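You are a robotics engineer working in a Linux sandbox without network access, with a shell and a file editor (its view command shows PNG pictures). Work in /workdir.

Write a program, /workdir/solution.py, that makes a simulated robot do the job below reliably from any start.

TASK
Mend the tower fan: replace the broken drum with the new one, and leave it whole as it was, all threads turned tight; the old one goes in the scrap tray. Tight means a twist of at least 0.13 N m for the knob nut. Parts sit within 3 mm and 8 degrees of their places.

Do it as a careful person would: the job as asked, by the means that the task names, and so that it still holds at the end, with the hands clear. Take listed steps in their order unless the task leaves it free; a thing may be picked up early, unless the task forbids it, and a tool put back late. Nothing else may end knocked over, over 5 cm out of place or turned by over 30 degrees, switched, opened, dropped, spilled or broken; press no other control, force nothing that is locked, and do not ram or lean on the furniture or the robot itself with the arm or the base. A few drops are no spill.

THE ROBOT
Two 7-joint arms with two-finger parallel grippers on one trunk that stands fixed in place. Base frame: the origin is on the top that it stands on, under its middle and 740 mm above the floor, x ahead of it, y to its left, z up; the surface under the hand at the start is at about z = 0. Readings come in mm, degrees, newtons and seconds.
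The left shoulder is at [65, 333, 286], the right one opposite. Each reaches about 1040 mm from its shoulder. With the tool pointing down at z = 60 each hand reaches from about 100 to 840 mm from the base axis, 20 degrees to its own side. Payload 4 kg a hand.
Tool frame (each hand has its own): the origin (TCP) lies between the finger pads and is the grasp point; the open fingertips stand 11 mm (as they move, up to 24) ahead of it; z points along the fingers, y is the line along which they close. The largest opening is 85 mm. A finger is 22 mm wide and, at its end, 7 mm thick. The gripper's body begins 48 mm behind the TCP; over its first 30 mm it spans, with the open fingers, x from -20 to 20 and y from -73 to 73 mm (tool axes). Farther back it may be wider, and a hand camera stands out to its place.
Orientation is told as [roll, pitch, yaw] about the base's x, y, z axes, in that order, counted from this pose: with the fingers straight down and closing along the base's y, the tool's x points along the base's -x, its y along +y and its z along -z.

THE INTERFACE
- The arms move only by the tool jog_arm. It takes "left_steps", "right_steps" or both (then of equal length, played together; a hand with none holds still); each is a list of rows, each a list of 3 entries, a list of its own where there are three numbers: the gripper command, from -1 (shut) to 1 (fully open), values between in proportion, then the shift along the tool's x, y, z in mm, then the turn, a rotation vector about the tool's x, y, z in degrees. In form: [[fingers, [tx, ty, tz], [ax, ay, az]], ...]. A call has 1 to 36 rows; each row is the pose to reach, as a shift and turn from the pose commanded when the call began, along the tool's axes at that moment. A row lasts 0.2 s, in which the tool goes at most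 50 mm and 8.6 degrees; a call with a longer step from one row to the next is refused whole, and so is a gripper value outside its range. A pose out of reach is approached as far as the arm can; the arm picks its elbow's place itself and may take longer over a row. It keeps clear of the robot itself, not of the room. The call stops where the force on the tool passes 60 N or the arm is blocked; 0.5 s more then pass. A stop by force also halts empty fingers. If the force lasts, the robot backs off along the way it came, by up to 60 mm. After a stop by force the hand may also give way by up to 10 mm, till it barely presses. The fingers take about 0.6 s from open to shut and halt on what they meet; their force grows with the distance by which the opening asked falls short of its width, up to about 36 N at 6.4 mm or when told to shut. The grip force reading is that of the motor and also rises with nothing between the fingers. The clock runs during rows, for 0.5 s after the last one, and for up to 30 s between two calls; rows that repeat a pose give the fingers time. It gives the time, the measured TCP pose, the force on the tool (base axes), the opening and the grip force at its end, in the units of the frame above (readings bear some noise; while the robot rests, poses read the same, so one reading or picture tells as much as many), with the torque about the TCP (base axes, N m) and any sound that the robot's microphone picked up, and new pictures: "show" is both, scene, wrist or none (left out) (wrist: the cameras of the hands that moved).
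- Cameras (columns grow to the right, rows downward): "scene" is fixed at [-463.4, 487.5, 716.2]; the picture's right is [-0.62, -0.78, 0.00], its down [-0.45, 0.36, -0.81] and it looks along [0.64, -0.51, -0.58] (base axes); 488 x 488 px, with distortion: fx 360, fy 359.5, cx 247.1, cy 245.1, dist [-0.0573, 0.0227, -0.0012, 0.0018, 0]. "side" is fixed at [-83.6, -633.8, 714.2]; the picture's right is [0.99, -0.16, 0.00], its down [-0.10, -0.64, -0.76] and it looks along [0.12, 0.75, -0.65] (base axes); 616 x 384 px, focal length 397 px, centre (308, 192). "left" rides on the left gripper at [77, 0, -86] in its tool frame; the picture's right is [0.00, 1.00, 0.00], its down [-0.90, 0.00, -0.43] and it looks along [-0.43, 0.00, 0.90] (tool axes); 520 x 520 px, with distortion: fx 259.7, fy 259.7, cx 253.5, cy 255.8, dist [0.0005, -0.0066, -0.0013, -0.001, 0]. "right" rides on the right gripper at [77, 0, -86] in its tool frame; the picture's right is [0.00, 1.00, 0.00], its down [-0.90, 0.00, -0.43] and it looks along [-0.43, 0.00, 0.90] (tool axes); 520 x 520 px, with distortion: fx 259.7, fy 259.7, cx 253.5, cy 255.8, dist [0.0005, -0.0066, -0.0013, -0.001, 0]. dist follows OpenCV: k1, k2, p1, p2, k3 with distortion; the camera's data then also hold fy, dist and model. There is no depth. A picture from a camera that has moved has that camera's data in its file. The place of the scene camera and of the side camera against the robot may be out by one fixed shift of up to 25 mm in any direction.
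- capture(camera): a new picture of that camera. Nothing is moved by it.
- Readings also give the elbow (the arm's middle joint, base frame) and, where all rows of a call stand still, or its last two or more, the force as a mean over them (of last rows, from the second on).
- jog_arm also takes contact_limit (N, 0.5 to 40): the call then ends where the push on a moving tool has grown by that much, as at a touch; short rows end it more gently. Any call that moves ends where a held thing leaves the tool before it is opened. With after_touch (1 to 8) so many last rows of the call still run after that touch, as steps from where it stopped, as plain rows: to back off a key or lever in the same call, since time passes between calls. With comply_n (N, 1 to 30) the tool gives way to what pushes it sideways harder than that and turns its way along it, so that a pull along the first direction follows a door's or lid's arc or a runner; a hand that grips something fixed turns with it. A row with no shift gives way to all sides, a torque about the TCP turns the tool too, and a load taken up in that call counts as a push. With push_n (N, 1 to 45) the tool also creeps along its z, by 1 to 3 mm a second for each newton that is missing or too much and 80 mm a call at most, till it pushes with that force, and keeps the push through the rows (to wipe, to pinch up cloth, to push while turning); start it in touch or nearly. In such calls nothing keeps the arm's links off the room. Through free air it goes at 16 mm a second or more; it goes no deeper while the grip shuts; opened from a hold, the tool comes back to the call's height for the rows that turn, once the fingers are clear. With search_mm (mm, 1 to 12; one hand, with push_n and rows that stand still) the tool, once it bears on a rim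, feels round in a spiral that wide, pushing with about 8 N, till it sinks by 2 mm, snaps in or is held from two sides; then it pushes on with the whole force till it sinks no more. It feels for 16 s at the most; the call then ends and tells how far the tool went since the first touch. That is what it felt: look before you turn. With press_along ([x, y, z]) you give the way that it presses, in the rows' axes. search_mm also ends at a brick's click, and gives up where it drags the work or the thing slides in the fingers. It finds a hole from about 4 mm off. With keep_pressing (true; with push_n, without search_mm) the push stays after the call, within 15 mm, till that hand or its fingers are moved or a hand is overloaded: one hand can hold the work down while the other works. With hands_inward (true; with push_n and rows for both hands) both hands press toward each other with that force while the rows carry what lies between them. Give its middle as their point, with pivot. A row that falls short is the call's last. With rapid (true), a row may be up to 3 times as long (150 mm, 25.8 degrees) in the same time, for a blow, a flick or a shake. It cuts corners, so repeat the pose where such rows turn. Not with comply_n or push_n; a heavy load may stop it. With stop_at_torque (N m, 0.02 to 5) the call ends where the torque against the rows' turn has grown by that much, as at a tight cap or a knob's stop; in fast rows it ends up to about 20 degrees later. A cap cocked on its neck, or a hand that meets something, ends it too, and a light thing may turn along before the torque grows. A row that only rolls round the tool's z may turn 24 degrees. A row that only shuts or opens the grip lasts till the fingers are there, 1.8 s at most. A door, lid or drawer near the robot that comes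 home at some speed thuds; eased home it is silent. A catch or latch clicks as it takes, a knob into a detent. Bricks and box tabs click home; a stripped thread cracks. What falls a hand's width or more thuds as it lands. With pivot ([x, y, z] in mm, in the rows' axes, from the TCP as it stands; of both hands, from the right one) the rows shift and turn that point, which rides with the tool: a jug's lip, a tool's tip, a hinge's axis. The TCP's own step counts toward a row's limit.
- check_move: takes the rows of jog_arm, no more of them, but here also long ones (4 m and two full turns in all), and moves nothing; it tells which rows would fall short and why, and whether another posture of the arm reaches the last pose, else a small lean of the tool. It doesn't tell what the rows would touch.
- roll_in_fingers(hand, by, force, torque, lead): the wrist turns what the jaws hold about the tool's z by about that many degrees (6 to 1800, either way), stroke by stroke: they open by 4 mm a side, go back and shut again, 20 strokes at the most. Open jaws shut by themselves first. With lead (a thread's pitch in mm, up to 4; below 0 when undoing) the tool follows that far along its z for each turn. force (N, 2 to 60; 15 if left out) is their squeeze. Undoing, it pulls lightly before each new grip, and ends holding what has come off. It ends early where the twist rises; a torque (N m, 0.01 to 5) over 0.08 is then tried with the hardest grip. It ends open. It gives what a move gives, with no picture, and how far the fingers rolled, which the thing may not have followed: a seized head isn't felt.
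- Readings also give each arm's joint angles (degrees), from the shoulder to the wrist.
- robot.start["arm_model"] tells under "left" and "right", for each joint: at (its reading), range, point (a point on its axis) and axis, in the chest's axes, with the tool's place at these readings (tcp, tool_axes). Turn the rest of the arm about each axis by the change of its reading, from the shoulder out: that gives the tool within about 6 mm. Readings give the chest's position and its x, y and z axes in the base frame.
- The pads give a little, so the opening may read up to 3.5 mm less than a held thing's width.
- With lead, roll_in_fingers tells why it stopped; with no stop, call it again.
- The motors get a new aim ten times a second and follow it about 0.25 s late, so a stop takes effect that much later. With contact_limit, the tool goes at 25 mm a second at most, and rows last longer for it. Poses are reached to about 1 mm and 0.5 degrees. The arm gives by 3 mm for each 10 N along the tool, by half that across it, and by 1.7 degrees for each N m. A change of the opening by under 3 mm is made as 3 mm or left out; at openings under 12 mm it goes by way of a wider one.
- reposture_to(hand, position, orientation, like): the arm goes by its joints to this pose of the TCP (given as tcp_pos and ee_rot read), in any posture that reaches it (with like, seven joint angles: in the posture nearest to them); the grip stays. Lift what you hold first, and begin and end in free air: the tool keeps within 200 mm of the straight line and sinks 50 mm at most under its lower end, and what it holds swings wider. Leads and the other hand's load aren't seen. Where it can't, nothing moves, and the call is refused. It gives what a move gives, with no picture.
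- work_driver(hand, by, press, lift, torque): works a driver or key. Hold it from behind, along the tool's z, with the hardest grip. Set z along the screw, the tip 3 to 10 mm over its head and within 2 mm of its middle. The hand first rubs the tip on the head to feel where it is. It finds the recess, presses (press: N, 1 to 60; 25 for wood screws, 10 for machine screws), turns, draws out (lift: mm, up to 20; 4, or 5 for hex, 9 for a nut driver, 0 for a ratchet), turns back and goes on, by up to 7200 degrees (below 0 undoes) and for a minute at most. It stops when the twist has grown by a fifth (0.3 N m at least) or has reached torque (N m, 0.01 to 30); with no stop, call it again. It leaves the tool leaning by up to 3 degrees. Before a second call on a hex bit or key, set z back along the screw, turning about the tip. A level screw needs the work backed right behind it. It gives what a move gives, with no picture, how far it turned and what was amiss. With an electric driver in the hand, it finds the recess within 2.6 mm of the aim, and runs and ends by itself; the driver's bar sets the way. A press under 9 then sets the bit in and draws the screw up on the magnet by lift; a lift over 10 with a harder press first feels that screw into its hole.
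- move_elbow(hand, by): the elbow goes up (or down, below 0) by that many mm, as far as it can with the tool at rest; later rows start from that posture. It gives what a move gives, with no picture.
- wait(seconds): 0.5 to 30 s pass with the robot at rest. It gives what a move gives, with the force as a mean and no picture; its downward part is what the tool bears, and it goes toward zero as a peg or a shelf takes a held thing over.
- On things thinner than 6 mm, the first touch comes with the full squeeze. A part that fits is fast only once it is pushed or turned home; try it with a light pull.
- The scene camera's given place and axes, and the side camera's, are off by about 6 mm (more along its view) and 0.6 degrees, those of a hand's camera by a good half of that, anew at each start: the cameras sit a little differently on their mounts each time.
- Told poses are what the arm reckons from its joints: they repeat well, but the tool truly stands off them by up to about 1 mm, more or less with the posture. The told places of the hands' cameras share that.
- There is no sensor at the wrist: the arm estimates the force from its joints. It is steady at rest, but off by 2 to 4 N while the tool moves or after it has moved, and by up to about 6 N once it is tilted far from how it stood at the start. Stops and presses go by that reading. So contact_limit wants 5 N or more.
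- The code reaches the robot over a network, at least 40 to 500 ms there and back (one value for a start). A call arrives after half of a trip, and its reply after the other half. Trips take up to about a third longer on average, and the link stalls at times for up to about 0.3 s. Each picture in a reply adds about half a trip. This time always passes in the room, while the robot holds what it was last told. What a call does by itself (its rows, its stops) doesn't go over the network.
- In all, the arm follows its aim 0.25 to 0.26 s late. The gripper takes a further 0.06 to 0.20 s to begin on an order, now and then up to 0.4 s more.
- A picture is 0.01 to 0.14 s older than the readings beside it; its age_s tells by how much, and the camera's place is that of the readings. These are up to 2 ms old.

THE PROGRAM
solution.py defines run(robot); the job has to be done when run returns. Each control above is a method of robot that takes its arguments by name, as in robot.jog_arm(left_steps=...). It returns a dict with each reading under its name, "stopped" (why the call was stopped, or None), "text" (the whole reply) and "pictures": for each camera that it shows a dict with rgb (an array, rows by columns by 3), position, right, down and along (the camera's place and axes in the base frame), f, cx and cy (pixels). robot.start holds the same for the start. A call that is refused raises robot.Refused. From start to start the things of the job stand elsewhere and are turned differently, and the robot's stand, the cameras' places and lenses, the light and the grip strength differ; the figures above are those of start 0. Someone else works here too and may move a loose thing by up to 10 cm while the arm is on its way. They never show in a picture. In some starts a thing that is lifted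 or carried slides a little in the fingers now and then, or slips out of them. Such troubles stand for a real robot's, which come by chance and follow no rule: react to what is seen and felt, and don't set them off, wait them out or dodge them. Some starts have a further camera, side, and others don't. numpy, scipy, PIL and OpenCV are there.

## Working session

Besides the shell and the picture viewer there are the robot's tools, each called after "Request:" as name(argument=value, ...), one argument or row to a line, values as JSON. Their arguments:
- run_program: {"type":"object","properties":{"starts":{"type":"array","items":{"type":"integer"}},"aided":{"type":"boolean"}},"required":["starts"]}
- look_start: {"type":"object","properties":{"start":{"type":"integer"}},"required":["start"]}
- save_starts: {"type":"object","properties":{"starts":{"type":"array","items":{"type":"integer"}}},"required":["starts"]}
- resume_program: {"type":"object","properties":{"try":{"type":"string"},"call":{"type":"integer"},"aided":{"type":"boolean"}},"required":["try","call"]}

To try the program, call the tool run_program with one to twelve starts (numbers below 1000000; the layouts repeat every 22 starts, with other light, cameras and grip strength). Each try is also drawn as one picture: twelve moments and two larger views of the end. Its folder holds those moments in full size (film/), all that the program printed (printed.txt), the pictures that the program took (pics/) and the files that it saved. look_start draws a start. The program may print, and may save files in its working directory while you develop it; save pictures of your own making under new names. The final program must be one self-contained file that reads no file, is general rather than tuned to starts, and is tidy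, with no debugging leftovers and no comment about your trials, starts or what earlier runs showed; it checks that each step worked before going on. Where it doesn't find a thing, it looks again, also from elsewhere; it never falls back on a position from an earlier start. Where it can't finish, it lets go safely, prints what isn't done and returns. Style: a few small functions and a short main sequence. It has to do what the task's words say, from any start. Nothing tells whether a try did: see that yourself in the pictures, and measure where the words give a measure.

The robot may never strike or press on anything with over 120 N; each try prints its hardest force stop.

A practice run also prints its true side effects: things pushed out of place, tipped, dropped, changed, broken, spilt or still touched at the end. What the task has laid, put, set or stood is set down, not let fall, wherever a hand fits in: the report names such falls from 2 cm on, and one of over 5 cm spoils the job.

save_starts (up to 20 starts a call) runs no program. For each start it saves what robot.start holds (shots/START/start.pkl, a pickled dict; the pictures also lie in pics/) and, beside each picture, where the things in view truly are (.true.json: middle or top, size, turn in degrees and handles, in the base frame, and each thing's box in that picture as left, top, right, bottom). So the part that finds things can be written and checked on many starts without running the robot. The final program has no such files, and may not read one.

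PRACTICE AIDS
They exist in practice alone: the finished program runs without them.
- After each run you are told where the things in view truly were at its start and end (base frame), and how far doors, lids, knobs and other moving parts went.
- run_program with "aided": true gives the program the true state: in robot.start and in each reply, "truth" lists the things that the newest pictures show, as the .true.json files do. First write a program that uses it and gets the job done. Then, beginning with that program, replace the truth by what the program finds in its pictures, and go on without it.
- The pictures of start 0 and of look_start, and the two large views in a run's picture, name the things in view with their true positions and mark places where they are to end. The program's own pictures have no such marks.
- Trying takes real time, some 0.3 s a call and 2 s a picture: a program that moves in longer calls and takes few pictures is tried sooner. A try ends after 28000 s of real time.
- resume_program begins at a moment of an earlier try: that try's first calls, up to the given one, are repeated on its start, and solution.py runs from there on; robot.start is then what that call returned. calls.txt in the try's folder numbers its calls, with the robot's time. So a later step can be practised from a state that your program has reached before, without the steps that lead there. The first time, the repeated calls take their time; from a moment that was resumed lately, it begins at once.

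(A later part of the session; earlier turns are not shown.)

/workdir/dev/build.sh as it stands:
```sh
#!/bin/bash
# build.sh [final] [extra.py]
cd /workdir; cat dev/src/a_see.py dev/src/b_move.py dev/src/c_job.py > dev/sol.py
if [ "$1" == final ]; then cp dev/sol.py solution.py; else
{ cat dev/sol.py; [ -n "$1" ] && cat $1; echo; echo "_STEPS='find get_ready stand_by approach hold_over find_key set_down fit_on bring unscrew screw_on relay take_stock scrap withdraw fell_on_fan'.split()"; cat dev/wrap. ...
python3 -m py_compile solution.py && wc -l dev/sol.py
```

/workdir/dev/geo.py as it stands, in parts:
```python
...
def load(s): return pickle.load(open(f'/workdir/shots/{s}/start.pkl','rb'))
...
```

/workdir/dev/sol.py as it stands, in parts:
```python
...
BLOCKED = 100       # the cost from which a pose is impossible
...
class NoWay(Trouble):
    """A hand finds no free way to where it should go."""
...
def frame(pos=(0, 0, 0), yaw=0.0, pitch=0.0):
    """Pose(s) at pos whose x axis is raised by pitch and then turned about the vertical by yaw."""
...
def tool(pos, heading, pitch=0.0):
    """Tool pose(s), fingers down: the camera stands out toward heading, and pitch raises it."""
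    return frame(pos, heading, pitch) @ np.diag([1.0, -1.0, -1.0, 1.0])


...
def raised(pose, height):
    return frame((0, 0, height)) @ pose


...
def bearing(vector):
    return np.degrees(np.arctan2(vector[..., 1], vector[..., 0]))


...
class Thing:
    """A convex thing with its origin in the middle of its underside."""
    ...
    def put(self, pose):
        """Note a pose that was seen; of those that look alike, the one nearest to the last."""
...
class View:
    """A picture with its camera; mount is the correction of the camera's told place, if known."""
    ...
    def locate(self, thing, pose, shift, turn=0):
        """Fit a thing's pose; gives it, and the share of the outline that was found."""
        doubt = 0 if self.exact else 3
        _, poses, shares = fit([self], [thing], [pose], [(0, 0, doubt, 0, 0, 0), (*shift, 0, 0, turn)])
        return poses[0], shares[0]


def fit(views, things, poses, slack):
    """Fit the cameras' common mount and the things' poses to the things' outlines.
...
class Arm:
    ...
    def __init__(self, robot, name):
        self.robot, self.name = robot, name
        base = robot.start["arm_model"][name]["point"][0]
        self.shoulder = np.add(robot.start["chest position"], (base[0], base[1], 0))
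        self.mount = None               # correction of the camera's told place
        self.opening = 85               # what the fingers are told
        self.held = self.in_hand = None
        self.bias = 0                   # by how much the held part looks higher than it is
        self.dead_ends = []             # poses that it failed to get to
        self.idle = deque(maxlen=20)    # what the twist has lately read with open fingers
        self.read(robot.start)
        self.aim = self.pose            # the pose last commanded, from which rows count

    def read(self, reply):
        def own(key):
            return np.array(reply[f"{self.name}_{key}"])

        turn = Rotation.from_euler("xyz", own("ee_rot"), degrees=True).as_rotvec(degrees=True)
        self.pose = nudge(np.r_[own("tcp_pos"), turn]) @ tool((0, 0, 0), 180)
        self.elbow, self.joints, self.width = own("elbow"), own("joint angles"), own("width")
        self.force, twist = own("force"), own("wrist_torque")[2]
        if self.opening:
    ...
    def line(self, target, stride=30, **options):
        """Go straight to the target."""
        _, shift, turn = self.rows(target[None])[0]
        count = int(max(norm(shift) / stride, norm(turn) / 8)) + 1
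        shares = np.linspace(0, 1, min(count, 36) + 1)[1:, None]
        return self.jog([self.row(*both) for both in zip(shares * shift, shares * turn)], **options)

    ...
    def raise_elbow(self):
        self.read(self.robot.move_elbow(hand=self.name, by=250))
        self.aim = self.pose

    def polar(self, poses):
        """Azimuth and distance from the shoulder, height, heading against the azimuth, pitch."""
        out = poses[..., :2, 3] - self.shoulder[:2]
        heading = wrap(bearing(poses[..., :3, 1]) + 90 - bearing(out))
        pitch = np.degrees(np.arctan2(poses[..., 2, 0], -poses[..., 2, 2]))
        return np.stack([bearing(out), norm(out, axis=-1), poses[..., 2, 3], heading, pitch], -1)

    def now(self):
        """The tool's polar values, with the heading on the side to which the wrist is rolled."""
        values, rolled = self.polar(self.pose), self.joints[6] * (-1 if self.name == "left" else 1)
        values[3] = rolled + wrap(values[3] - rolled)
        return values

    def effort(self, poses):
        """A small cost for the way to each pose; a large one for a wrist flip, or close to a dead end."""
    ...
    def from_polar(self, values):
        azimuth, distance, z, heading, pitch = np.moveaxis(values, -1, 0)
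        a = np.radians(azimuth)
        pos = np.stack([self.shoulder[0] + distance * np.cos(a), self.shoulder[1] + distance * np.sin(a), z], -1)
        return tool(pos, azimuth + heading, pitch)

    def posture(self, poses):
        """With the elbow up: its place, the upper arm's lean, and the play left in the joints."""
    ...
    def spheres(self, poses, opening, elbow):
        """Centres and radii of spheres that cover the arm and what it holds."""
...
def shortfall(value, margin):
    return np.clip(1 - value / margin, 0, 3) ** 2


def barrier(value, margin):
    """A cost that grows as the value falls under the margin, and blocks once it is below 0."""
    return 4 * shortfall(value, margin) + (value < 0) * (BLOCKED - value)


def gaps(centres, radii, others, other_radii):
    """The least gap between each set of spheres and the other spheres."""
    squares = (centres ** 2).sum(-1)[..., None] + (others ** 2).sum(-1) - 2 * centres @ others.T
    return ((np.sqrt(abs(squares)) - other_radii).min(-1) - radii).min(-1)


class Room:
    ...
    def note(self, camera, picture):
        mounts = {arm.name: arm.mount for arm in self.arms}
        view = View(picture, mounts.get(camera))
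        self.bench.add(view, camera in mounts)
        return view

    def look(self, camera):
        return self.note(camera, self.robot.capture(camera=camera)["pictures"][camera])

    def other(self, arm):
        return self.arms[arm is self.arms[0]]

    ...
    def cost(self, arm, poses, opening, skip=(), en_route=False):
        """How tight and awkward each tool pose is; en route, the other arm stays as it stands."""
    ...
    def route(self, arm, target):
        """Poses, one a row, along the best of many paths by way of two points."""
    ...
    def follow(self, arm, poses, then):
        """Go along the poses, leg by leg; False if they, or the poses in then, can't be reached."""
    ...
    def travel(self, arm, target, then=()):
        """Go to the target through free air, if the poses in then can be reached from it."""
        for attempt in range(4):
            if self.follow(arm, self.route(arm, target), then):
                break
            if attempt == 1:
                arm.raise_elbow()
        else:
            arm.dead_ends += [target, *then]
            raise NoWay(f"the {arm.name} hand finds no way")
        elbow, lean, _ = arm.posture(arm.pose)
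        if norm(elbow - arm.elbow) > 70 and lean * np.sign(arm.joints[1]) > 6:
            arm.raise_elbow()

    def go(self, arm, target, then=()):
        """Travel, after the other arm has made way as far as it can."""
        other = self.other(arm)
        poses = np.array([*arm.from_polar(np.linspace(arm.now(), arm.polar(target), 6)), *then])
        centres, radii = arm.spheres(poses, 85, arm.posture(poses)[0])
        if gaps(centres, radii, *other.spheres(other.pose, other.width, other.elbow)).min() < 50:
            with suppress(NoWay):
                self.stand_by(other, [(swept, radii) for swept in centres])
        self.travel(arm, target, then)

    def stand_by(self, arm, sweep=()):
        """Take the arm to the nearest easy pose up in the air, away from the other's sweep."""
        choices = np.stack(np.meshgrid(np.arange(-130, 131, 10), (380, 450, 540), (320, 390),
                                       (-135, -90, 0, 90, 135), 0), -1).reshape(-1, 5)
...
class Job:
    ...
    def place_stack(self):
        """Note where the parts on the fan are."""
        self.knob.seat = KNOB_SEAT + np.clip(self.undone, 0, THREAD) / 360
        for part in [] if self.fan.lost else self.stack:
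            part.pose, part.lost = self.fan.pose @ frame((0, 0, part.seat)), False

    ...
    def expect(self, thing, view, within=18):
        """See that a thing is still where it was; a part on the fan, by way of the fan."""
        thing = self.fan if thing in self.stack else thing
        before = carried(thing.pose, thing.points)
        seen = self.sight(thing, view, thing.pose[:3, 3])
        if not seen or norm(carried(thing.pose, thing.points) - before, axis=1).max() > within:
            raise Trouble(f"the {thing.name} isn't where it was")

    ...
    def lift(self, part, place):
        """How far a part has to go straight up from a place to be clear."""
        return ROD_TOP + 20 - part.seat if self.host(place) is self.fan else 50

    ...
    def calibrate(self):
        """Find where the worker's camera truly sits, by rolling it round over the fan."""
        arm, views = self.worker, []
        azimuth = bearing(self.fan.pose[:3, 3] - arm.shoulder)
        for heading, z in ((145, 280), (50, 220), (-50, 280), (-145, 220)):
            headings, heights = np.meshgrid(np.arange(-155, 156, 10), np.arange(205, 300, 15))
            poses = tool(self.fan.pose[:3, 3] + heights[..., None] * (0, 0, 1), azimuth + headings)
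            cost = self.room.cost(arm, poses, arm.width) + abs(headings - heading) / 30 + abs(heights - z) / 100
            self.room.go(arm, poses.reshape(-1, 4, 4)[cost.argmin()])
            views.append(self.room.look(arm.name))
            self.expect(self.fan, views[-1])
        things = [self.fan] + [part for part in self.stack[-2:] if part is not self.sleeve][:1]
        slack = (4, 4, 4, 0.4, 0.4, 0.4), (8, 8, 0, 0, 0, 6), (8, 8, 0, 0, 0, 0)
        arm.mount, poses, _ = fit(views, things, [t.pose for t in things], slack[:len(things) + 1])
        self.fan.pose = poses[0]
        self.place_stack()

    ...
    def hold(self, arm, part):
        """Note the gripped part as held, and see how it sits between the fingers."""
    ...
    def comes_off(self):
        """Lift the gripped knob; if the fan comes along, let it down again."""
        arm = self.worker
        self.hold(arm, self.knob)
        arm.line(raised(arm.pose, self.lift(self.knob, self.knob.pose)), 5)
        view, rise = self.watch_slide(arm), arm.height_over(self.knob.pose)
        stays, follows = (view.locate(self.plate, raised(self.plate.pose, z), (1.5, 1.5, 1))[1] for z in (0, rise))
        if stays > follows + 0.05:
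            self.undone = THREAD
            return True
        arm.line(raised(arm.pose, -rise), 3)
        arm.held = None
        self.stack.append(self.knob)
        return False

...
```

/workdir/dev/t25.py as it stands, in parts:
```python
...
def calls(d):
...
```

```bash
cd /workdir && cat dev/fk; sed -n 1,30p dev/fake.py | cut -c1-220; sed -n 102,140p dev/fake.py | cut -c1-240; ls runs/034_start116/pics
```

```text
#!/bin/bash
export MALLOC_MMAP_THRESHOLD_=2000000000 MALLOC_TRIM_THRESHOLD_=2000000000 OPENBLAS_NUM_THREADS=1; exec python3 /workdir/dev/fake.py "$@"
# offline kinematic stand-in for the robot: python3 dev/fake.py [-m] starts...   (uses solution.py = dev build)
import sys,os,time,io,contextlib; sys.path.insert(0,'/workdir/dev'); import geo

SRC=open(os.environ.get('SOL','/workdir/solution.py')).read()
def one(s,events=()):
    d=f'/workdir/fake/{s}'; os.makedirs(d,exist_ok=True); os.chdir(d)
    G={}; exec(compile(SRC,'solution.py','exec'),G); np=G['np']; cv2=G['cv2']; cv2.setNumThreads(1)
    frame,tool,nudge,inv,norm,carried,bearing,wrap,Rot=[G[k] for k in 'frame tool nudge inv norm carried bearing wrap Rotation'.split()]
    class Refused(Exception): pass
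    class F:
        def __init__(f):
            f.Refused=Refused; f.start=geo.load(s if os.path.exists(f'/workdir/shots/{s}') else s%22); T=geo.truth(s%22); f.t=0; f.rng=np.random.default_rng(s); f.n=0
            j=G['Job'](f); f.j=j; f.arms={a.name:a for a in j.room.arms}
            for a in f.arms.values(): a.aim=a.pose.copy(); a.got=None; a.q7=a.joints[6]
            P=lambda n:frame((*T[n]['centre'][:2],0),T[n]['yaw']-90)
            j.fan.pose=P('tower fan foot'); j.new.pose=P('drum'); j.tray.pose=P('scrap tray')@frame(yaw=90)
            f.stack=[j.old,j.sleeve,j.plate,j.knob]
            for p in f.stack: p.pose=j.fan.pose@frame((0,0,p.seat))
            for t in j.room.things: t.lost=False
            f.parts=[j.new,*f.stack]; f.turns=0; f.fan0=j.fan.pose.copy()
            f.boxes=[(frame((*t['centre'][:2],0),t['yaw']),np.array(t['size'])) for n,t in T.items() if 'leaflet' in n or 'carton' in n]
            pts=j.room.bench.cells[np.any([v.shows('green',v.project(j.room.bench.cells))>.8 for v in j.room.first_views],0)&(j.room.bench.room>0)][:,:2]
            f.rect=cv2.minAreaRect(np.float32(pts)); f.rect=(f.rect[0],(f.rect[1][0]-20,f.rect[1][1]-20),f.rect[2]); f.worst={}
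            f.cam=inv(f.arms['left'].pose)@G['View'](f.start['pictures']['left']).camera; f.events=list(events)
        def reply(f,stopped=None):
            r={'stopped':stopped,'text':'','time':f.t}
            for n,a in f.arms.items():
                e=Rot.from_matrix((a.pose@inv(tool((0,0,0),180)))[:3,:3]).as_euler('xyz',degrees=True)
                el,lean,_=a.posture(a.pose)
                r.update({n+'_tcp_pos':a.pose[:3,3].round(1).tolist(),n+'_ee_rot':e.round(1).tolist(),n+'_force':[0,0,getattr(f,'push',0)],n+'_wrist_torque':[0,0,.4*(f.turns<=-5 and not stopped and getattr(f,'push',0)>0)
            return f.reply(stop)
        def check_move(f,**k):
            n='left' if 'left_steps' in k else 'right'; a=f.arms[n]
            play=a.posture(np.array([a.aim@nudge(np.r_[r[1],r[2]]) for r in k[n+'_steps']]))[2]
            return {'text':'would fall short' if play.min()<-3 else 'ok','stopped':None}
        def move_elbow(f,**k): return f.reply()
        def wait(f,**k): return f.reply()
        def capture(f,camera):
            p=dict(f.start['pictures'][camera]); j=f.j
            if camera in f.arms:
                C=f.arms[camera].pose@f.cam; p.update(position=C[:3,3],right=C[:3,0],down=C[:3,1],along=C[:3,2],dist=np.zeros(5))
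            v=G['View'](p); C=v.camera; H,W=p['rgb'].shape[:2]
            u,w=np.meshgrid((np.arange(W)-p['cx'])/p['f'],(np.arange(H)-p['cy'])/p['f']); ray=np.dstack([u,w,u*0+1])@C[:3,:3].T
            X=C[:2,3]+ray[...,:2]*(C[2,3]/np.maximum(-ray[...,2:],1e-3)); (cx,cy),(a,b),t=f.rect; t=np.radians(t); X=(X-(cx,cy))@np.array([[np.cos(t),-np.sin(t)],[np.sin(t),np.cos(t)]])
            im=np.where((abs(X)<(a/2,b/2)).all(-1)[...,None],(52,96,76),(150,140,130)).astype('u1')
            col={'white':(215,215,210),'red':(200,50,40),'brown':(130,90,40),'blue':(50,110,220),'teal':(45,125,110),'dark':(55,55,58),'x':(170,150,120)}
            items=[(t.pose,t.points,t.colour,t.bore) for t in [j.fan,j.tray,*f.parts]]
            for P,sz in f.boxes: items.append((P,np.array([(x*sz[0]/2,y*sz[1]/2*(1 if z==0 or sz[2]<200 else 0),z*sz[2]) for x in(-1,1) for y in(-1,1) for z in(0,1)]),'x',None))
            for x,y,r,h in [(0,0,51,45),(-20,0,40,104),(60,330,48,250),(60,-330,48,250)]: items.append((frame((x,y,0)),G['lathe']([(r,0),(r,h)]),'x',None))
            def order(it): W_=carried(it[0],it[1]); return (W_[:,2].max()>60,-round(norm(W_[:,:2].mean(0)-C[:2,3])/40),W_[:,2].max())
            for P,pts,c,bore in sorted(items,key=order):
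                for q,cc in((pts,col[c]),(bore,tuple(int(x*.5) for x in col[c]))):
                    if q is None: continue
                    if len(q)==8: q=(q[:,None,None]+(q[None]-q[:,None])[:,:,None]*np.linspace(0,1,12)[:,None]).reshape(-1,3)
                    l=carried(inv(C)@P,q); q=q[(l[:,2]>15)&(abs(l[:,:2]).max(1)<1.6*l[:,2])]
                    if len(q)>2: cv2.fillConvexPoly(im,cv2.convexHull(np.int32(v.project(carried(P,q))*16)),cc,cv2.LINE_8,4)
            p['rgb']=np.clip(im+f.rng.normal(0,2,im.shape),0,255).astype('u1'); cv2.imwrite('%03d.png'%(G['_T']['n']+1),p['rgb'][...,::-1]) if os.environ.get('PICS') else 0
            return {'pictures':{camera:p},'stopped':None,'text':''}
    f=F()
    o=io.StringIO(); t=time.time()
    with contextlib.redirect_stdout(o): G['run'](f)
    j=f.j; ok=f.stack==[j.new,j.sleeve,j.plate,j.knob] and f.turns<=0 and f.floor(j.old)==4 and abs(bearing((inv(j.fan.pose)@j.sleeve.pose)[:3,0]))<6 and not any(a.got for a in f.arms.values())
    log=open('log.txt').read()
    return '%d %s t%.0f cpu%.0f lifts %d %s %s'%(s,'OK' if ok else 'FAIL',f.t,time.time()-t,log.count('= hold '),f.worst,o.getvalue()[-400:].replace('\n',' | '))
def job(s):
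    ev=()
    if os.environ.get('EV'): g={}; exec(open('/workdir/dev/events.py').read(),g); ev=g[os.environ['EV']](s)
    return one(s,ev)
if __name__=='__main__':
000_left.json
000_left.png
000_right.json
000_right.png
000_scene.json
000_scene.png
000_side.json
000_side.png
011_right.json
011_right.png
014_right.json
014_right.png
018_right.json
018_right.png
```

```bash
cd /workdir && cat > dev/t27.py <<'E'
import sys,json,pickle,numpy as np
sys.path.insert(0,'dev'); import sol; from sol import *
from PIL import Image
class R: start=pickle.load(open('shots/116/start.pkl','rb'))
j=Job(R); room=j.room; L,Rr=room.arms
for n in('011','014','018'):
    p=json.load(open(f'runs/034_start116/pics/{n}_right.json')); p['rgb']=np.array(Image.open(f'runs/034_start116/pics/{n}_right.png').convert('RGB')); room.note('right',p)
j.tray.put(frame((162,151,0),101)); j.new.put(frame((14,-163,0))); j.fan.put(frame((144,-33,0),24)); j.place_stack()
def setp(a,pos,yaw,q7): a.pose=tool(pos,yaw+180); a.joints[6]=q7; a.elbow=a.posture(a.pose)[0]
setp(L,(389,520,389),75,140); setp(Rr,(233,-5,319),20,134)
print(L.shoulder,Rr.shoulder,L.now(),Rr.now())
target=L.from_polar(np.array([-77,373,280,145,0.]))
print('static',room.cost(L,target[None],85),'enroute',room.cost(L,target[None],85,en_route=True))
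poses=L.from_polar(np.linspace(L.now(),L.polar(target),6)); c,r=L.spheres(poses,85,L.posture(poses)[0]); sweep=[(s,r) for s in c]
arm=Rr
choices=np.stack(np.meshgrid(np.arange(-130,131,10),(380,450,540),(320,390),(-135,-90,0,90,135),0),-1).reshape(-1,5)
P=arm.from_polar(choices); ways=arm.from_polar(np.linspace(arm.now(),choices,6)[1:]); costs=room.cost(arm,ways,85,en_route=True)
own=arm.spheres(P,85,arm.posture(P)[0]); spare=np.array([gaps(*own,*s) for s in sweep])
parts=np.c_[costs[-1],costs.max(0)/8,1.5*arm.effort(P),12*shortfall(spare.min(0),130),barrier(spare[5:].min(0)-20,30)]
tot=parts.sum(1)
for i in np.argsort(tot)[:8]: print(choices[i],parts[i].round(1),spare[:,i].round())
print()
for az in range(-130,131,10):
    m=np.where(choices[:,0]==az)[0]; i=m[tot[m].argmin()]; print(choices[i],parts[i].round(1),spare[:,i].round())
setp(Rr,(-125,177,389),65,124); print(Rr.elbow,'enroute',room.cost(L,target[None],85,en_route=True))
E
python3 dev/t27.py
```

```text
[ 59.9 330.  285.9] [  59.9 -330.   285.9] [  29.99922     380.00896042  389.         -134.99922       0.        ] [ 61.95954847 368.22358697 319.         138.04045153   0.        ]
static [0.01080719] enroute [184.05049675]
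[110 540 390 135   0] [4.2 0.5 1.3 2.4 0. ] [156. 153. 147. 138. 126.  72.]
[110 540 390  90   0] [4.2 0.5 1.5 2.4 0. ] [153. 148. 141. 131. 118.  72.]
[110 540 390   0   0] [4.2 0.5 1.9 2.4 0. ] [153. 148. 140. 130. 118.  72.]
[100 450 390  90   0] [0.  0.  1.1 6.9 1.5] [146. 138. 128. 109.  82.  32.]
[110 540 390 -90   0] [4.2 0.5 2.4 2.5 0. ] [121. 116. 108.  97.  85.  70.]
[ 110  540  390 -135    0] [4.2 0.5 2.6 2.4 0. ] [156. 154. 148. 137. 122.  72.]
[100 450 390   0   0] [0.  0.  1.5 6.9 1.5] [120. 114. 105.  94.  81.  32.]
[100 450 390 -90   0] [0.  0.  2.  6.9 1.5] [141. 131. 120. 103.  82.  32.]

[-130  380  390  135    0] [36.1  4.5  2.9  0.   0. ] [603. 592. 580. 472. 336. 239.]
[-120  380  390  135    0] [36.1  4.5  2.8  0.   0. ] [606. 595. 583. 472. 336. 240.]
[-110  380  390  135    0] [36.1  4.5  2.6  0.   0. ] [608. 597. 585. 471. 336. 241.]
[-100  380  390  135    0] [36.1  4.5  2.5  0.   0. ] [610. 598. 586. 469. 335. 241.]
[-90 380 390 135   0] [36.1  4.5  2.3  0.   0. ] [610. 598. 586. 466. 333. 240.]
[-80 380 390 135   0] [36.1  4.5  2.2  0.   0. ] [609. 598. 586. 462. 330. 239.]
[-70 380 390 135   0] [36.1  4.5  2.   0.   0. ] [608. 596. 584. 458. 327. 236.]
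[-60 380 390 135   0] [36.1  4.5  1.9  0.   0. ] [605. 594. 579. 453. 322. 233.]
[-50 380 390 135   0] [36.1  4.5  1.7  0.   0. ] [602. 590. 574. 447. 318. 229.]
[-40 380 390 135   0] [36.1  4.5  1.6  0.   0. ] [598. 586. 566. 442. 312. 225.]
[-30 380 390 135   0] [36.1  4.5  1.4  0.   0. ] [593. 581. 556. 434. 307. 219.]
[-20 380 390 135   0] [36.1  4.5  1.3  0.   0. ] [588. 572. 537. 413. 297. 211.]
[-10 380 390 135   0] [36.1  4.5  1.1  0.   0. ] [582. 561. 480. 358. 286. 202.]
[  0 380 390 135   0] [36.1  4.5  1.   0.   0. ] [573. 538. 424. 302. 236. 194.]
[ 10 380 390 135   0] [36.1  4.5  0.8  0.   0. ] [554. 483. 365. 249. 184. 185.]
[ 20 380 390 135   0] [36.1  4.5  0.7  0.   0. ] [497. 416. 304. 187. 132. 170.]
[ 30 380 390 135   0] [26.4  3.3  0.5  2.2  0. ] [441. 357. 246. 117.  74. 118.]
[  40  380  390 -135    0] [2.6 0.6 1.7 7.9 0. ] [391. 316. 207.  89.  25.  83.]
[ 50 450 390   0   0] [ 2.2  0.3  1.1 16.8  0. ] [300. 191.  83. -18. -24.  60.]
[ 60 450 390  90   0] [ 0.   0.   0.5 24.3  2.9] [201. 189.  87. -27. -55.  24.]
[ 70 450 390 135   0] [  0.    0.    0.4  28.6 127.2] [160. 148.  96.  18. -71.   3.]
[ 80 540 390  90   0] [  0.    0.    1.   30.9 200.2] [ 50.  26.   2. -47. -79. -44.]
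[ 90 380 390 135   0] [1.000e-01 0.000e+00 5.000e-01 1.600e+01 1.621e+02] [188. 176. 158. 129.  61. -20.]
[100 450 390  90   0] [0.  0.  1.1 6.9 1.5] [146. 138. 128. 109.  82.  32.]
[110 540 390 135   0] [4.2 0.5 1.3 2.4 0. ] [156. 153. 147. 138. 126.  72.]
[120 450 390 -90   0] [283.3  35.4   2.3   0.    0. ] [231. 224. 215. 203. 190. 138.]
[130 380 320 -90   0] [286.   37.7   2.2   0.    0. ] [326. 319. 309. 297. 284. 168.]
[ -19.36948258 -112.64127816  637.38851357] enroute [0.01080719]
```

View /workdir/runs/033_start115/film.png

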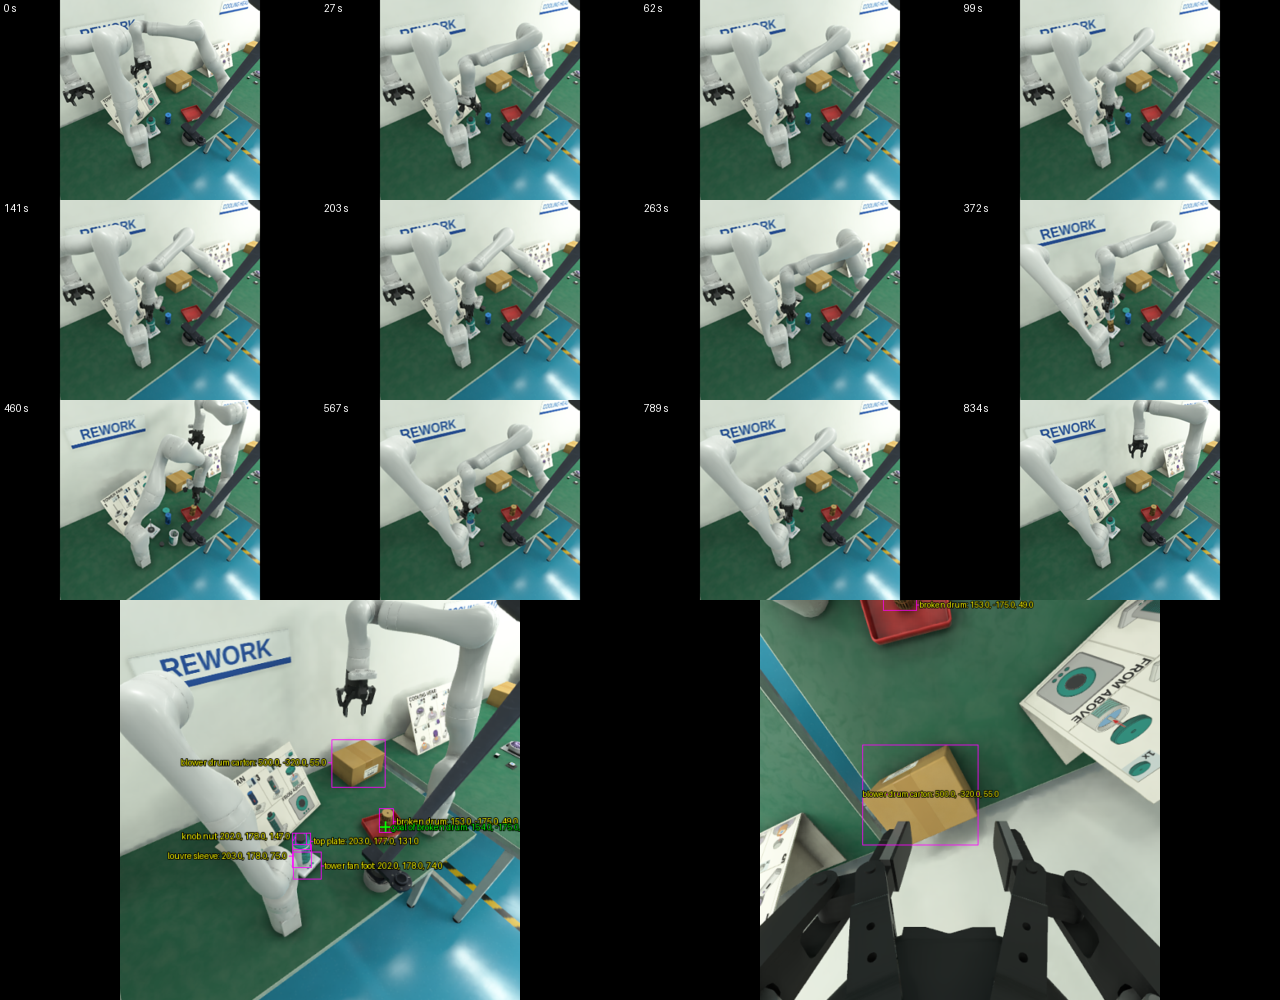

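```bash
cd /workdir && cat > dev/t28.py <<'E'
# fan pose through an unaided run, from its pictures
import sys,json,glob,numpy as np
sys.path.insert(0,'dev'); from sol import *
from PIL import Image
fan=Thing("fan", "white", [(2, 0), (8, 6), (8, 16), (6, 20), (2, 22)], box=(40, 40)); P=frame((float(sys.argv[2]),float(sys.argv[3]),0),float(sys.argv[4]))
caps=[l.split()[:2] for l in open(sys.argv[1]+'/calls.txt') if 'capture' in l]
for (n,t),f in zip(caps,[f for f in sorted(glob.glob(sys.argv[1]+'/pics/*.png')) if '/000_' not in f]):
    j=json.load(open(f[:-4]+'.json')); j['rgb']=np.array(Image.open(f).convert('RGB')); v=View(j)
    p,s=max((v.locate(fan,P@frame(yaw=y),(8,8,0),6) for y in(-20,0,20)),key=lambda x:x[1])
    if s>.4: print('#%s %s (%.0f,%.0f) y%.0f s%.2f'%(n,t,*p[:2,3],bearing(p[:3,0]),s),end=' | '); P=p
E
python3 dev/t28.py runs/033_start115 201 175 -93
```

```text
#4 5.6 (199,176) y-93 s0.83 | #7 10.0 (199,178) y-93 s0.79 | #10 15.8 (199,177) y-93 s0.74 | #13 22.0 (201,174) y-93 s0.71 | #16 27.4 (199,176) y-93 s0.72 | #19 32.9 (202,178) y-93 s0.71 | #23 39.9 (203,176) y-93 s0.72 | #26 43.4 (203,176) y-93 s0.72 | #32 52.2 (203,175) y-93 s0.72 | #84 220.3 (203,180) y-87 s0.71 | #86 223.2 (203,181) y-87 s0.72 | #94 246.8 (202,176) y-73 s0.72 | #96 249.6 (210,179) y-72 s0.53 | #104 272.6 (204,176) y-72 s0.72 | #106 275.4 (209,178) y-72 s0.51 | #114 298.8 (204,176) y-71 s0.72 | #116 301.6 (203,176) y-71 s0.72 | #120 310.1 (204,176) y-71 s0.53 | #125 317.8 (204,176) y-71 s0.59 | #130 326.5 (203,176) y-71 s0.72 | #133 330.4 (203,176) y-71 s0.72 | #137 336.7 (203,176) y-71 s0.74 | #139 339.5 (203,176) y-71 s0.74 | #151 358.6 (203,176) y-71 s0.72 | #156 366.1 (204,176) y-71 s0.72 | #158 368.8 (204,176) y-71 s0.74 | #162 379.8 (202,178) y-71 s0.81 | #167 387.7 (202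,179) y-71 s0.86 | #170 392.5 (202,178) y-71 s0.79 | #174 398.9 (202,178) y-71 s0.80 | #176 401.7 (202,178) y-71 s0.81 | #212 472.0 (201,179) y-71 s0.62 | #218 481.4 (201,179) y-71 s0.47 | #220 484.0 (201,179) y-71 s0.46 | #227 498.5 (202,179) y-71 s0.83 | #235 513.1 (202,179) y-71 s0.78 | #238 516.8 (202,179) y-71 s0.83 | #243 524.5 (202,178) y-71 s0.53 | #245 527.2 (202,178) y-71 s0.53 | #249 534.7 (203,176) y-71 s0.75 | #255 547.2 (203,176) y-71 s0.75 | #268 567.1 (202,176) y-71 s0.73 | #272 571.8 (203,176) y-71 s0.74 | #277 595.5 (203,177) y-71 s0.72 | #281 600.8 (204,177) y-71 s0.57 | #291 615.8 (203,177) y-71 s0.72 | #295 620.2 (203,176) y-71 s0.72 | #365 822.1 (201,177) y-73 s0.71 | #369 829.6 (201,178) y-73 s0.77 | 
```

```bash
cd /workdir && python3 - <<'E'
import glob,json,numpy as np
from PIL import Image
d='runs/033_start115'
caps=[l.split()[0] for l in open(d+'/calls.txt') if 'capture' in l]
fs=dict(zip(caps,[f for f in sorted(glob.glob(d+'/pics/*.png')) if '/000_' not in f]))
ims=[]
for n in ('32','84','86','94','96','106','114','116'):
    print(n,np.round(json.load(open(fs[n][:-4]+'.json'))['position'],1))
    ims.append(np.array(Image.open(fs[n]).convert('RGB').crop((130,140,390,420))))
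Image.fromarray(np.vstack([np.hstack(ims[:4]),np.hstack(ims[4:])])).resize((1400,754)).save('/tmp/k.png')
E
sed -n 32,118p runs/033_start115/calls.txt | awk '{printf "%s:%.1f ",$1,$2-p; p=$2}'; echo; dev/kn 034 115 30 50
```

```text
32 [214.4 100.9 251.2]
84 [140.3 130.  256.5]
86 [141.7 128.4 279.5]
94 [140.4 127.2 254.8]
96 [142.3 127.7 278.4]
106 [142.6 128.3 280.4]
114 [143.7 128.2 257.5]
116 [142.5 127.7 280.8]
32:52.2 33:2.3 34:1.5 35:6.3 36:1.1 37:1.5 38:3.5 39:1.1 40:1.6 41:8.8 42:1.1 43:1.3 44:5.7 45:1.1 46:1.6 47:8.8 48:1.8 49:2.0 50:5.7 51:1.2 52:2.0 53:8.8 54:1.1 55:1.3 56:5.7 57:1.1 58:1.8 59:8.8 60:1.1 61:1.4 62:5.7 63:1.1 64:2.0 65:8.8 66:1.1 67:1.5 68:5.7 69:1.1 70:1.5 71:8.9 72:1.1 73:1.5 74:5.7 75:1.1 76:1.5 77:8.8 78:1.1 79:1.4 80:5.8 81:1.1 82:1.3 83:8.8 84:0.4 85:2.5 86:0.4 87:3.0 88:1.1 89:1.7 90:5.7 91:1.1 92:1.8 93:8.8 94:0.4 95:2.4 96:0.4 97:2.9 98:1.1 99:1.2 100:5.7 101:1.1 102:1.8 103:8.8 104:0.4 105:2.4 106:0.4 107:2.8 108:1.2 109:1.3 110:5.7 111:1.1 112:2.1 113:8.8 114:0.4 115:2.4 116:0.4 117:3.5 118:2.3 
#30 n1  turn 0.0 z 166.3 yaw 99.9 Fz 0.8 T -0.04
#31 n1  turn 0.0 z 165.2 yaw 99.9 Fz 1.6 T 0.02
#33 n1  turn 0.0 z 165.5 yaw 99.6 Fz 2.5 T -0.05
#34 n3 {'push_n': 26} turn 0.0 z 165.4 yaw 99.6 Fz 25.1 T -0.01
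#35 n27 {'push_n': 26} turn -160.0 z 165.4 yaw -100.7 Fz 27.1 T -0.25
#36 n1  turn -0.0 z 165.4 yaw -100.6 Fz 0.0 T -0.21
#37 n1  turn 0.0 z 165.2 yaw -100.6 Fz -0.6 T -0.14
#38 n13  turn 160.0 z 164.7 yaw 99.7 Fz 0.0 T -0.19
#39 n1  turn 0.0 z 166.0 yaw 100.0 Fz -0.7 T -0.23
#40 n1  turn 0.0 z 165.7 yaw 99.9 Fz -0.7 T -0.26
#41 n24 {'push_n': 9} turn -300.0 z 166.9 yaw 40.0 Fz 9.3 T -0.21
#42 n1  turn -0.0 z 166.9 yaw 40.1 Fz -0.7 T -0.17
#43 n1  turn 0.0 z 166.9 yaw 40.0 Fz -0.7 T -0.19
#44 n24  turn 300.0 z 166.6 yaw 99.4 Fz -0.8 T -0.03
#45 n1  turn 0.0 z 166.2 yaw 99.7 Fz -0.5 T -0.07
#46 n1  turn 0.0 z 166.3 yaw 99.7 Fz -0.7 T -0.12
#47 n24 {'push_n': 9} turn -300.0 z 167.4 yaw 39.3 Fz 8.5 T -0.22
#48 n1  turn -0.0 z 167.5 yaw 39.3 Fz -0.3 T -0.2
#49 n1  turn 0.0 z 167.5 yaw 39.3 Fz -1.5 T -0.24
#50 n24  turn 300.0 z 167.4 yaw 99.7 Fz 0.3 T -0.24
```

View /tmp/k.png

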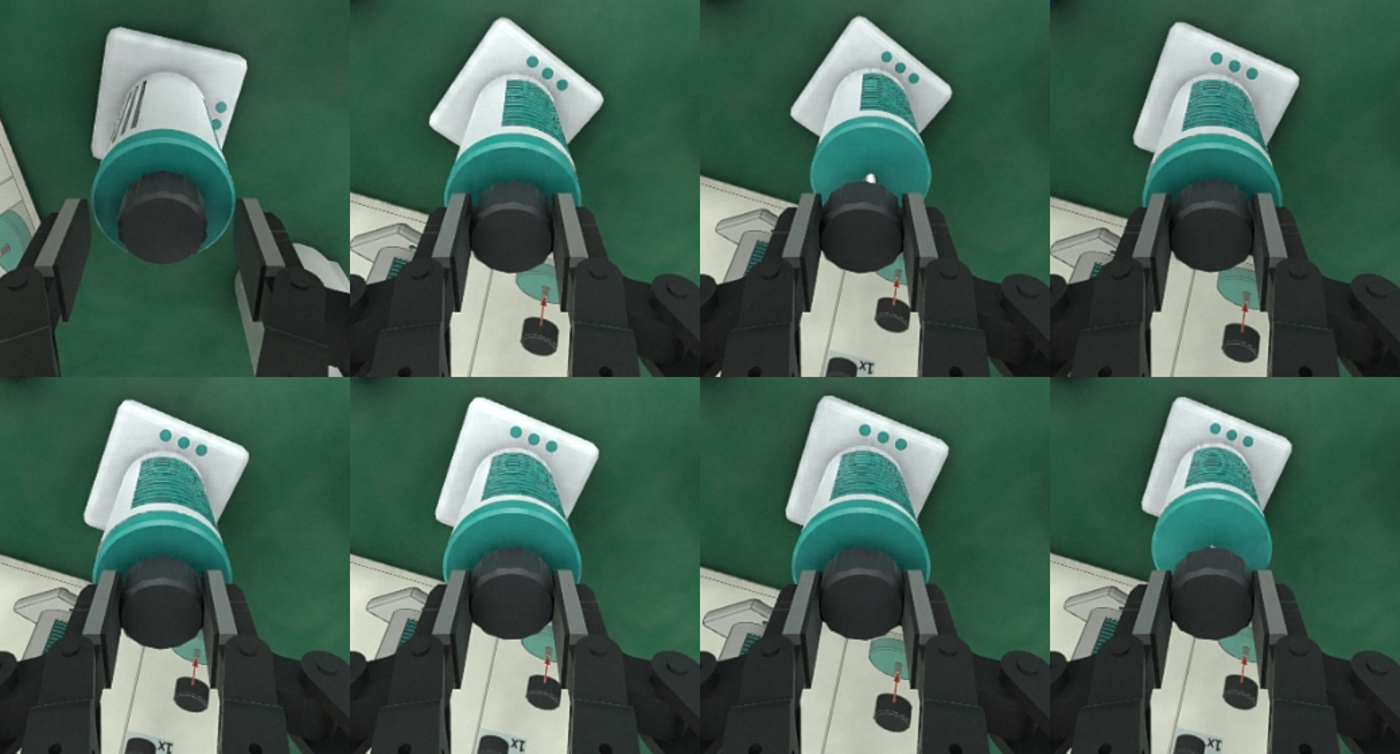

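```bash
cd /workdir && for f in runs/02[357]_*/log.txt runs/03[0-4]_*/log.txt; do grep -B2 "= comes_off" $f | grep -E "top plate|comes_off" | sed -E "s/.*', ([0-9.]+)\)\].*/\1/; s/.*comes_off (.).*/\1/" | tr '\n' ' '; echo -n "| "; done 2>/dev/null; echo; python3 - <<'E'
import sys,json,glob,numpy as np
sys.path.insert(0,'dev'); from sol import *
from PIL import Image
d='runs/033_start115'
caps=[l.split()[0] for l in open(d+'/calls.txt') if 'capture' in l]
fs=dict(zip(caps,[f for f in sorted(glob.glob(d+'/pics/*.png')) if '/000_' not in f]))
def pic(n): j=json.load(open(fs[n][:-4]+'.json')); j['rgb']=np.array(Image.open(fs[n]).convert('RGB')); return j
fan=Thing("fan", "white", [(2, 0), (8, 6), (8, 16), (6, 20), (2, 22)], box=(40, 40)); plate=Thing("top plate", "teal", [(24.8, 0), (28.9, 4), (28.9, 12), (27, 14)],bore=3.4, seat=124, grip=25)
knob=Thing("knob nut", "dark", [(15.6, 0), (15.6, 15.5), (14.2, 17)])
P=frame((201,175,0),-93); mount,ps,_=fit([View(pic(n)) for n in('13','16','19','23')],[fan,plate],[P,raised(P,124)],((4,4,4,.4,.4,.4),(8,8,0,0,0,6),(8,8,0,0,0,0)))
P=View(pic('26'),mount).locate(fan,ps[0],(8,8,0),6)[0]; print(P[:2,3])
for a,b in(('84','86'),('94','96'),('104','106'),('114','116')):
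    Q=View(pic(a),mount).locate(fan,P@frame(yaw=5 if a=='84' else 20),(8,8,0),6)[0]; v=View(pic(b),mount)
    print(a,Q[:2,3].round(1),'stale',[v.locate(plate,raised(P,124+z),(1.5,1.5,1))[1].round(2) for z in(0,24)],'fresh',[v.locate(plate,raised(Q,124+z),(1.5,1.5,1))[1].round(2) for z in(0,24)],'foot',[v.locate(fan,raised(Q,z),(1.5,1.5,1))[1].round(2) for z in(0,24)])
E
```

```text
0.68 0.13 T | 0.68 0.23 T | 0.63 0.08 T | 0.63 0.22 T | 0.62 0.21 T | 0.62 0.18 T | 0.68 0.26 T | 0.67 0.07 T | 0.62 0.12 T | 0.7 0.14 T | 0.68 0.08 T | 0.63 0.12 T | 0.66 0.12 T | 0.6 0.23 T | 0.64 0.09 T | 0.68 0.18 T | 0.67 0.24 T | 0.66 0.21 T | 0.63 0.16 T | 0.68 0.23 T | 0.66 0.13 T | 0.67 0.23 T | 0.63 0.21 T | 0.61 0.15 T | 0.7 0.07 T | 0.66 0.22 T | 0.67 0.11 T | 0.66 0.25 T | 0.63 0.19 T | 0.68 0.13 T | 0.68 0.23 T | 0.68 0.24 T | 0.63 0.18 T | 0.63 0.23 T | 0.68 0.24 T | 0.66 0.17 T | 0.62 0.26 T | 0.65 0.12 T | 0.68 0.23 T | 0.63 0.17 T | 0.68 0.09 T | 0.68 0.26 T | 0.69 0.07 T | 0.67 0.1 T | 0.65 0.08 T | 0.6 0.17 T | 0.65 0.08 T | 0.65 0.13 T | 0.62 0.11 T | 0.62 0.27 T | 0.61 0.12 T | 0.69 0.11 T | 0.7 0.07 T | 0.63 0.14 T | 0.67 0.07 T | 0.66 0.1 T | 0.66 0.1 T | 0.6 0.12 T | 0.68 0.13 T | 0.66 0.12 T | 0.62 0.07 T | 0.67 0.13 T | 0.64 0.18 T | | 
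[201.11497729 176.06980978]
84 [202.5 182.4] stale [np.float64(0.22), np.float64(0.21)] fresh [np.float64(0.62), np.float64(0.27)] foot [np.float64(0.72), np.float64(0.48)]
94 [201.4 177.6] stale [np.float64(0.21), np.float64(0.52)] fresh [np.float64(0.22), np.float64(0.52)] foot [np.float64(0.38), np.float64(0.72)]
104 [203.3 177.7] stale [np.float64(0.23), np.float64(0.54)] fresh [np.float64(0.32), np.float64(0.55)] foot [np.float64(0.5), np.float64(0.72)]
114 [203.1 177.6] stale [np.float64(0.62), np.float64(0.2)] fresh [np.float64(0.64), np.float64(0.26)] foot [np.float64(0.72), np.float64(0.46)]
```

```bash
cd /workdir && python3 - <<'E'
def sub(f,a,b):
    s=open(f).read(); assert s.count(a)==1,(f,a,s.count(a)); open(f,'w').write(s.replace(a,b))
A,B,C=['dev/src/%s.py'%n for n in('a_see','b_move','c_job')]
sub(C,'''        arm = self.worker
        self.hold(arm, self.knob)
        arm.line(raised(arm.pose, self.lift(self.knob, self.knob.pose)), 5)
''','''        arm = self.worker
        self.expect(self.fan, self.room.look(arm.name), 50)
        self.hold(arm, self.knob)
        arm.line(raised(arm.pose, self.lift(self.knob, self.knob.pose)), 5)
''')
sub(C,'''            cost = self.room.cost(arm, poses, arm.width) + abs(headings - heading) / 30 + abs(heights - z) / 100
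''','''            cost = self.room.cost(arm, poses, arm.width) + arm.effort(poses)
            cost += abs(headings - heading) / 30 + abs(heights - z) / 100
''')
sub(B,'''        self.aim = self.pose

    def polar(self, poses):
''','''        self.aim = self.pose

    def mind_elbow(self, play):
        """Raise the elbow if it has strayed from where it is reckoned to be."""
        elbow, lean, _ = self.posture(self.pose)
        if norm(elbow - self.elbow) > play and lean * np.sign(self.joints[1]) > 6:
            self.raise_elbow()

    def polar(self, poses):
''')
sub(B,'''            if self.follow(arm, self.route(arm, target), then):
                break
            if attempt == 1:
                arm.raise_elbow()
        else:
            arm.dead_ends += [target, *then]
            raise NoWay(f"the {arm.name} hand finds no way")
        elbow, lean, _ = arm.posture(arm.pose)
        if norm(elbow - arm.elbow) > 70 and lean * np.sign(arm.joints[1]) > 6:
            arm.raise_elbow()
''','''            if self.follow(arm, self.route(arm, target), then):
                return arm.mind_elbow(70)
            if attempt == 1:
                arm.raise_elbow()
        arm.dead_ends += [target, *then]
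        raise NoWay(f"the {arm.name} hand finds no way")
''')
sub(B,'''            with suppress(NoWay):
                self.stand_by(other, [(swept, radii) for swept in centres])
        self.travel(arm, target, then)
''','''            with suppress(NoWay):
                self.stand_by(other, [(swept, radii) for swept in centres])
            other.mind_elbow(30)
            if self.cost(arm, poses[5:], arm.width, en_route=True)[0] >= BLOCKED:
                other.dead_ends.append(other.pose)      # next time it goes elsewhere
        self.travel(arm, target, then)
''')
E
dev/build.sh; timeout 560 dev/fk 116 9 2>&1 | tail -8 | cut -c1-200
```

```text
1241 dev/sol.py
116 OK t445 cpu40 lifts 8 {'edge': (-54, '#0'), 'fall': (25, '#193'), 'play': (22, '#149'), 'arms': (17, '#186')} 
9 OK t413 cpu34 lifts 8 {} 
```

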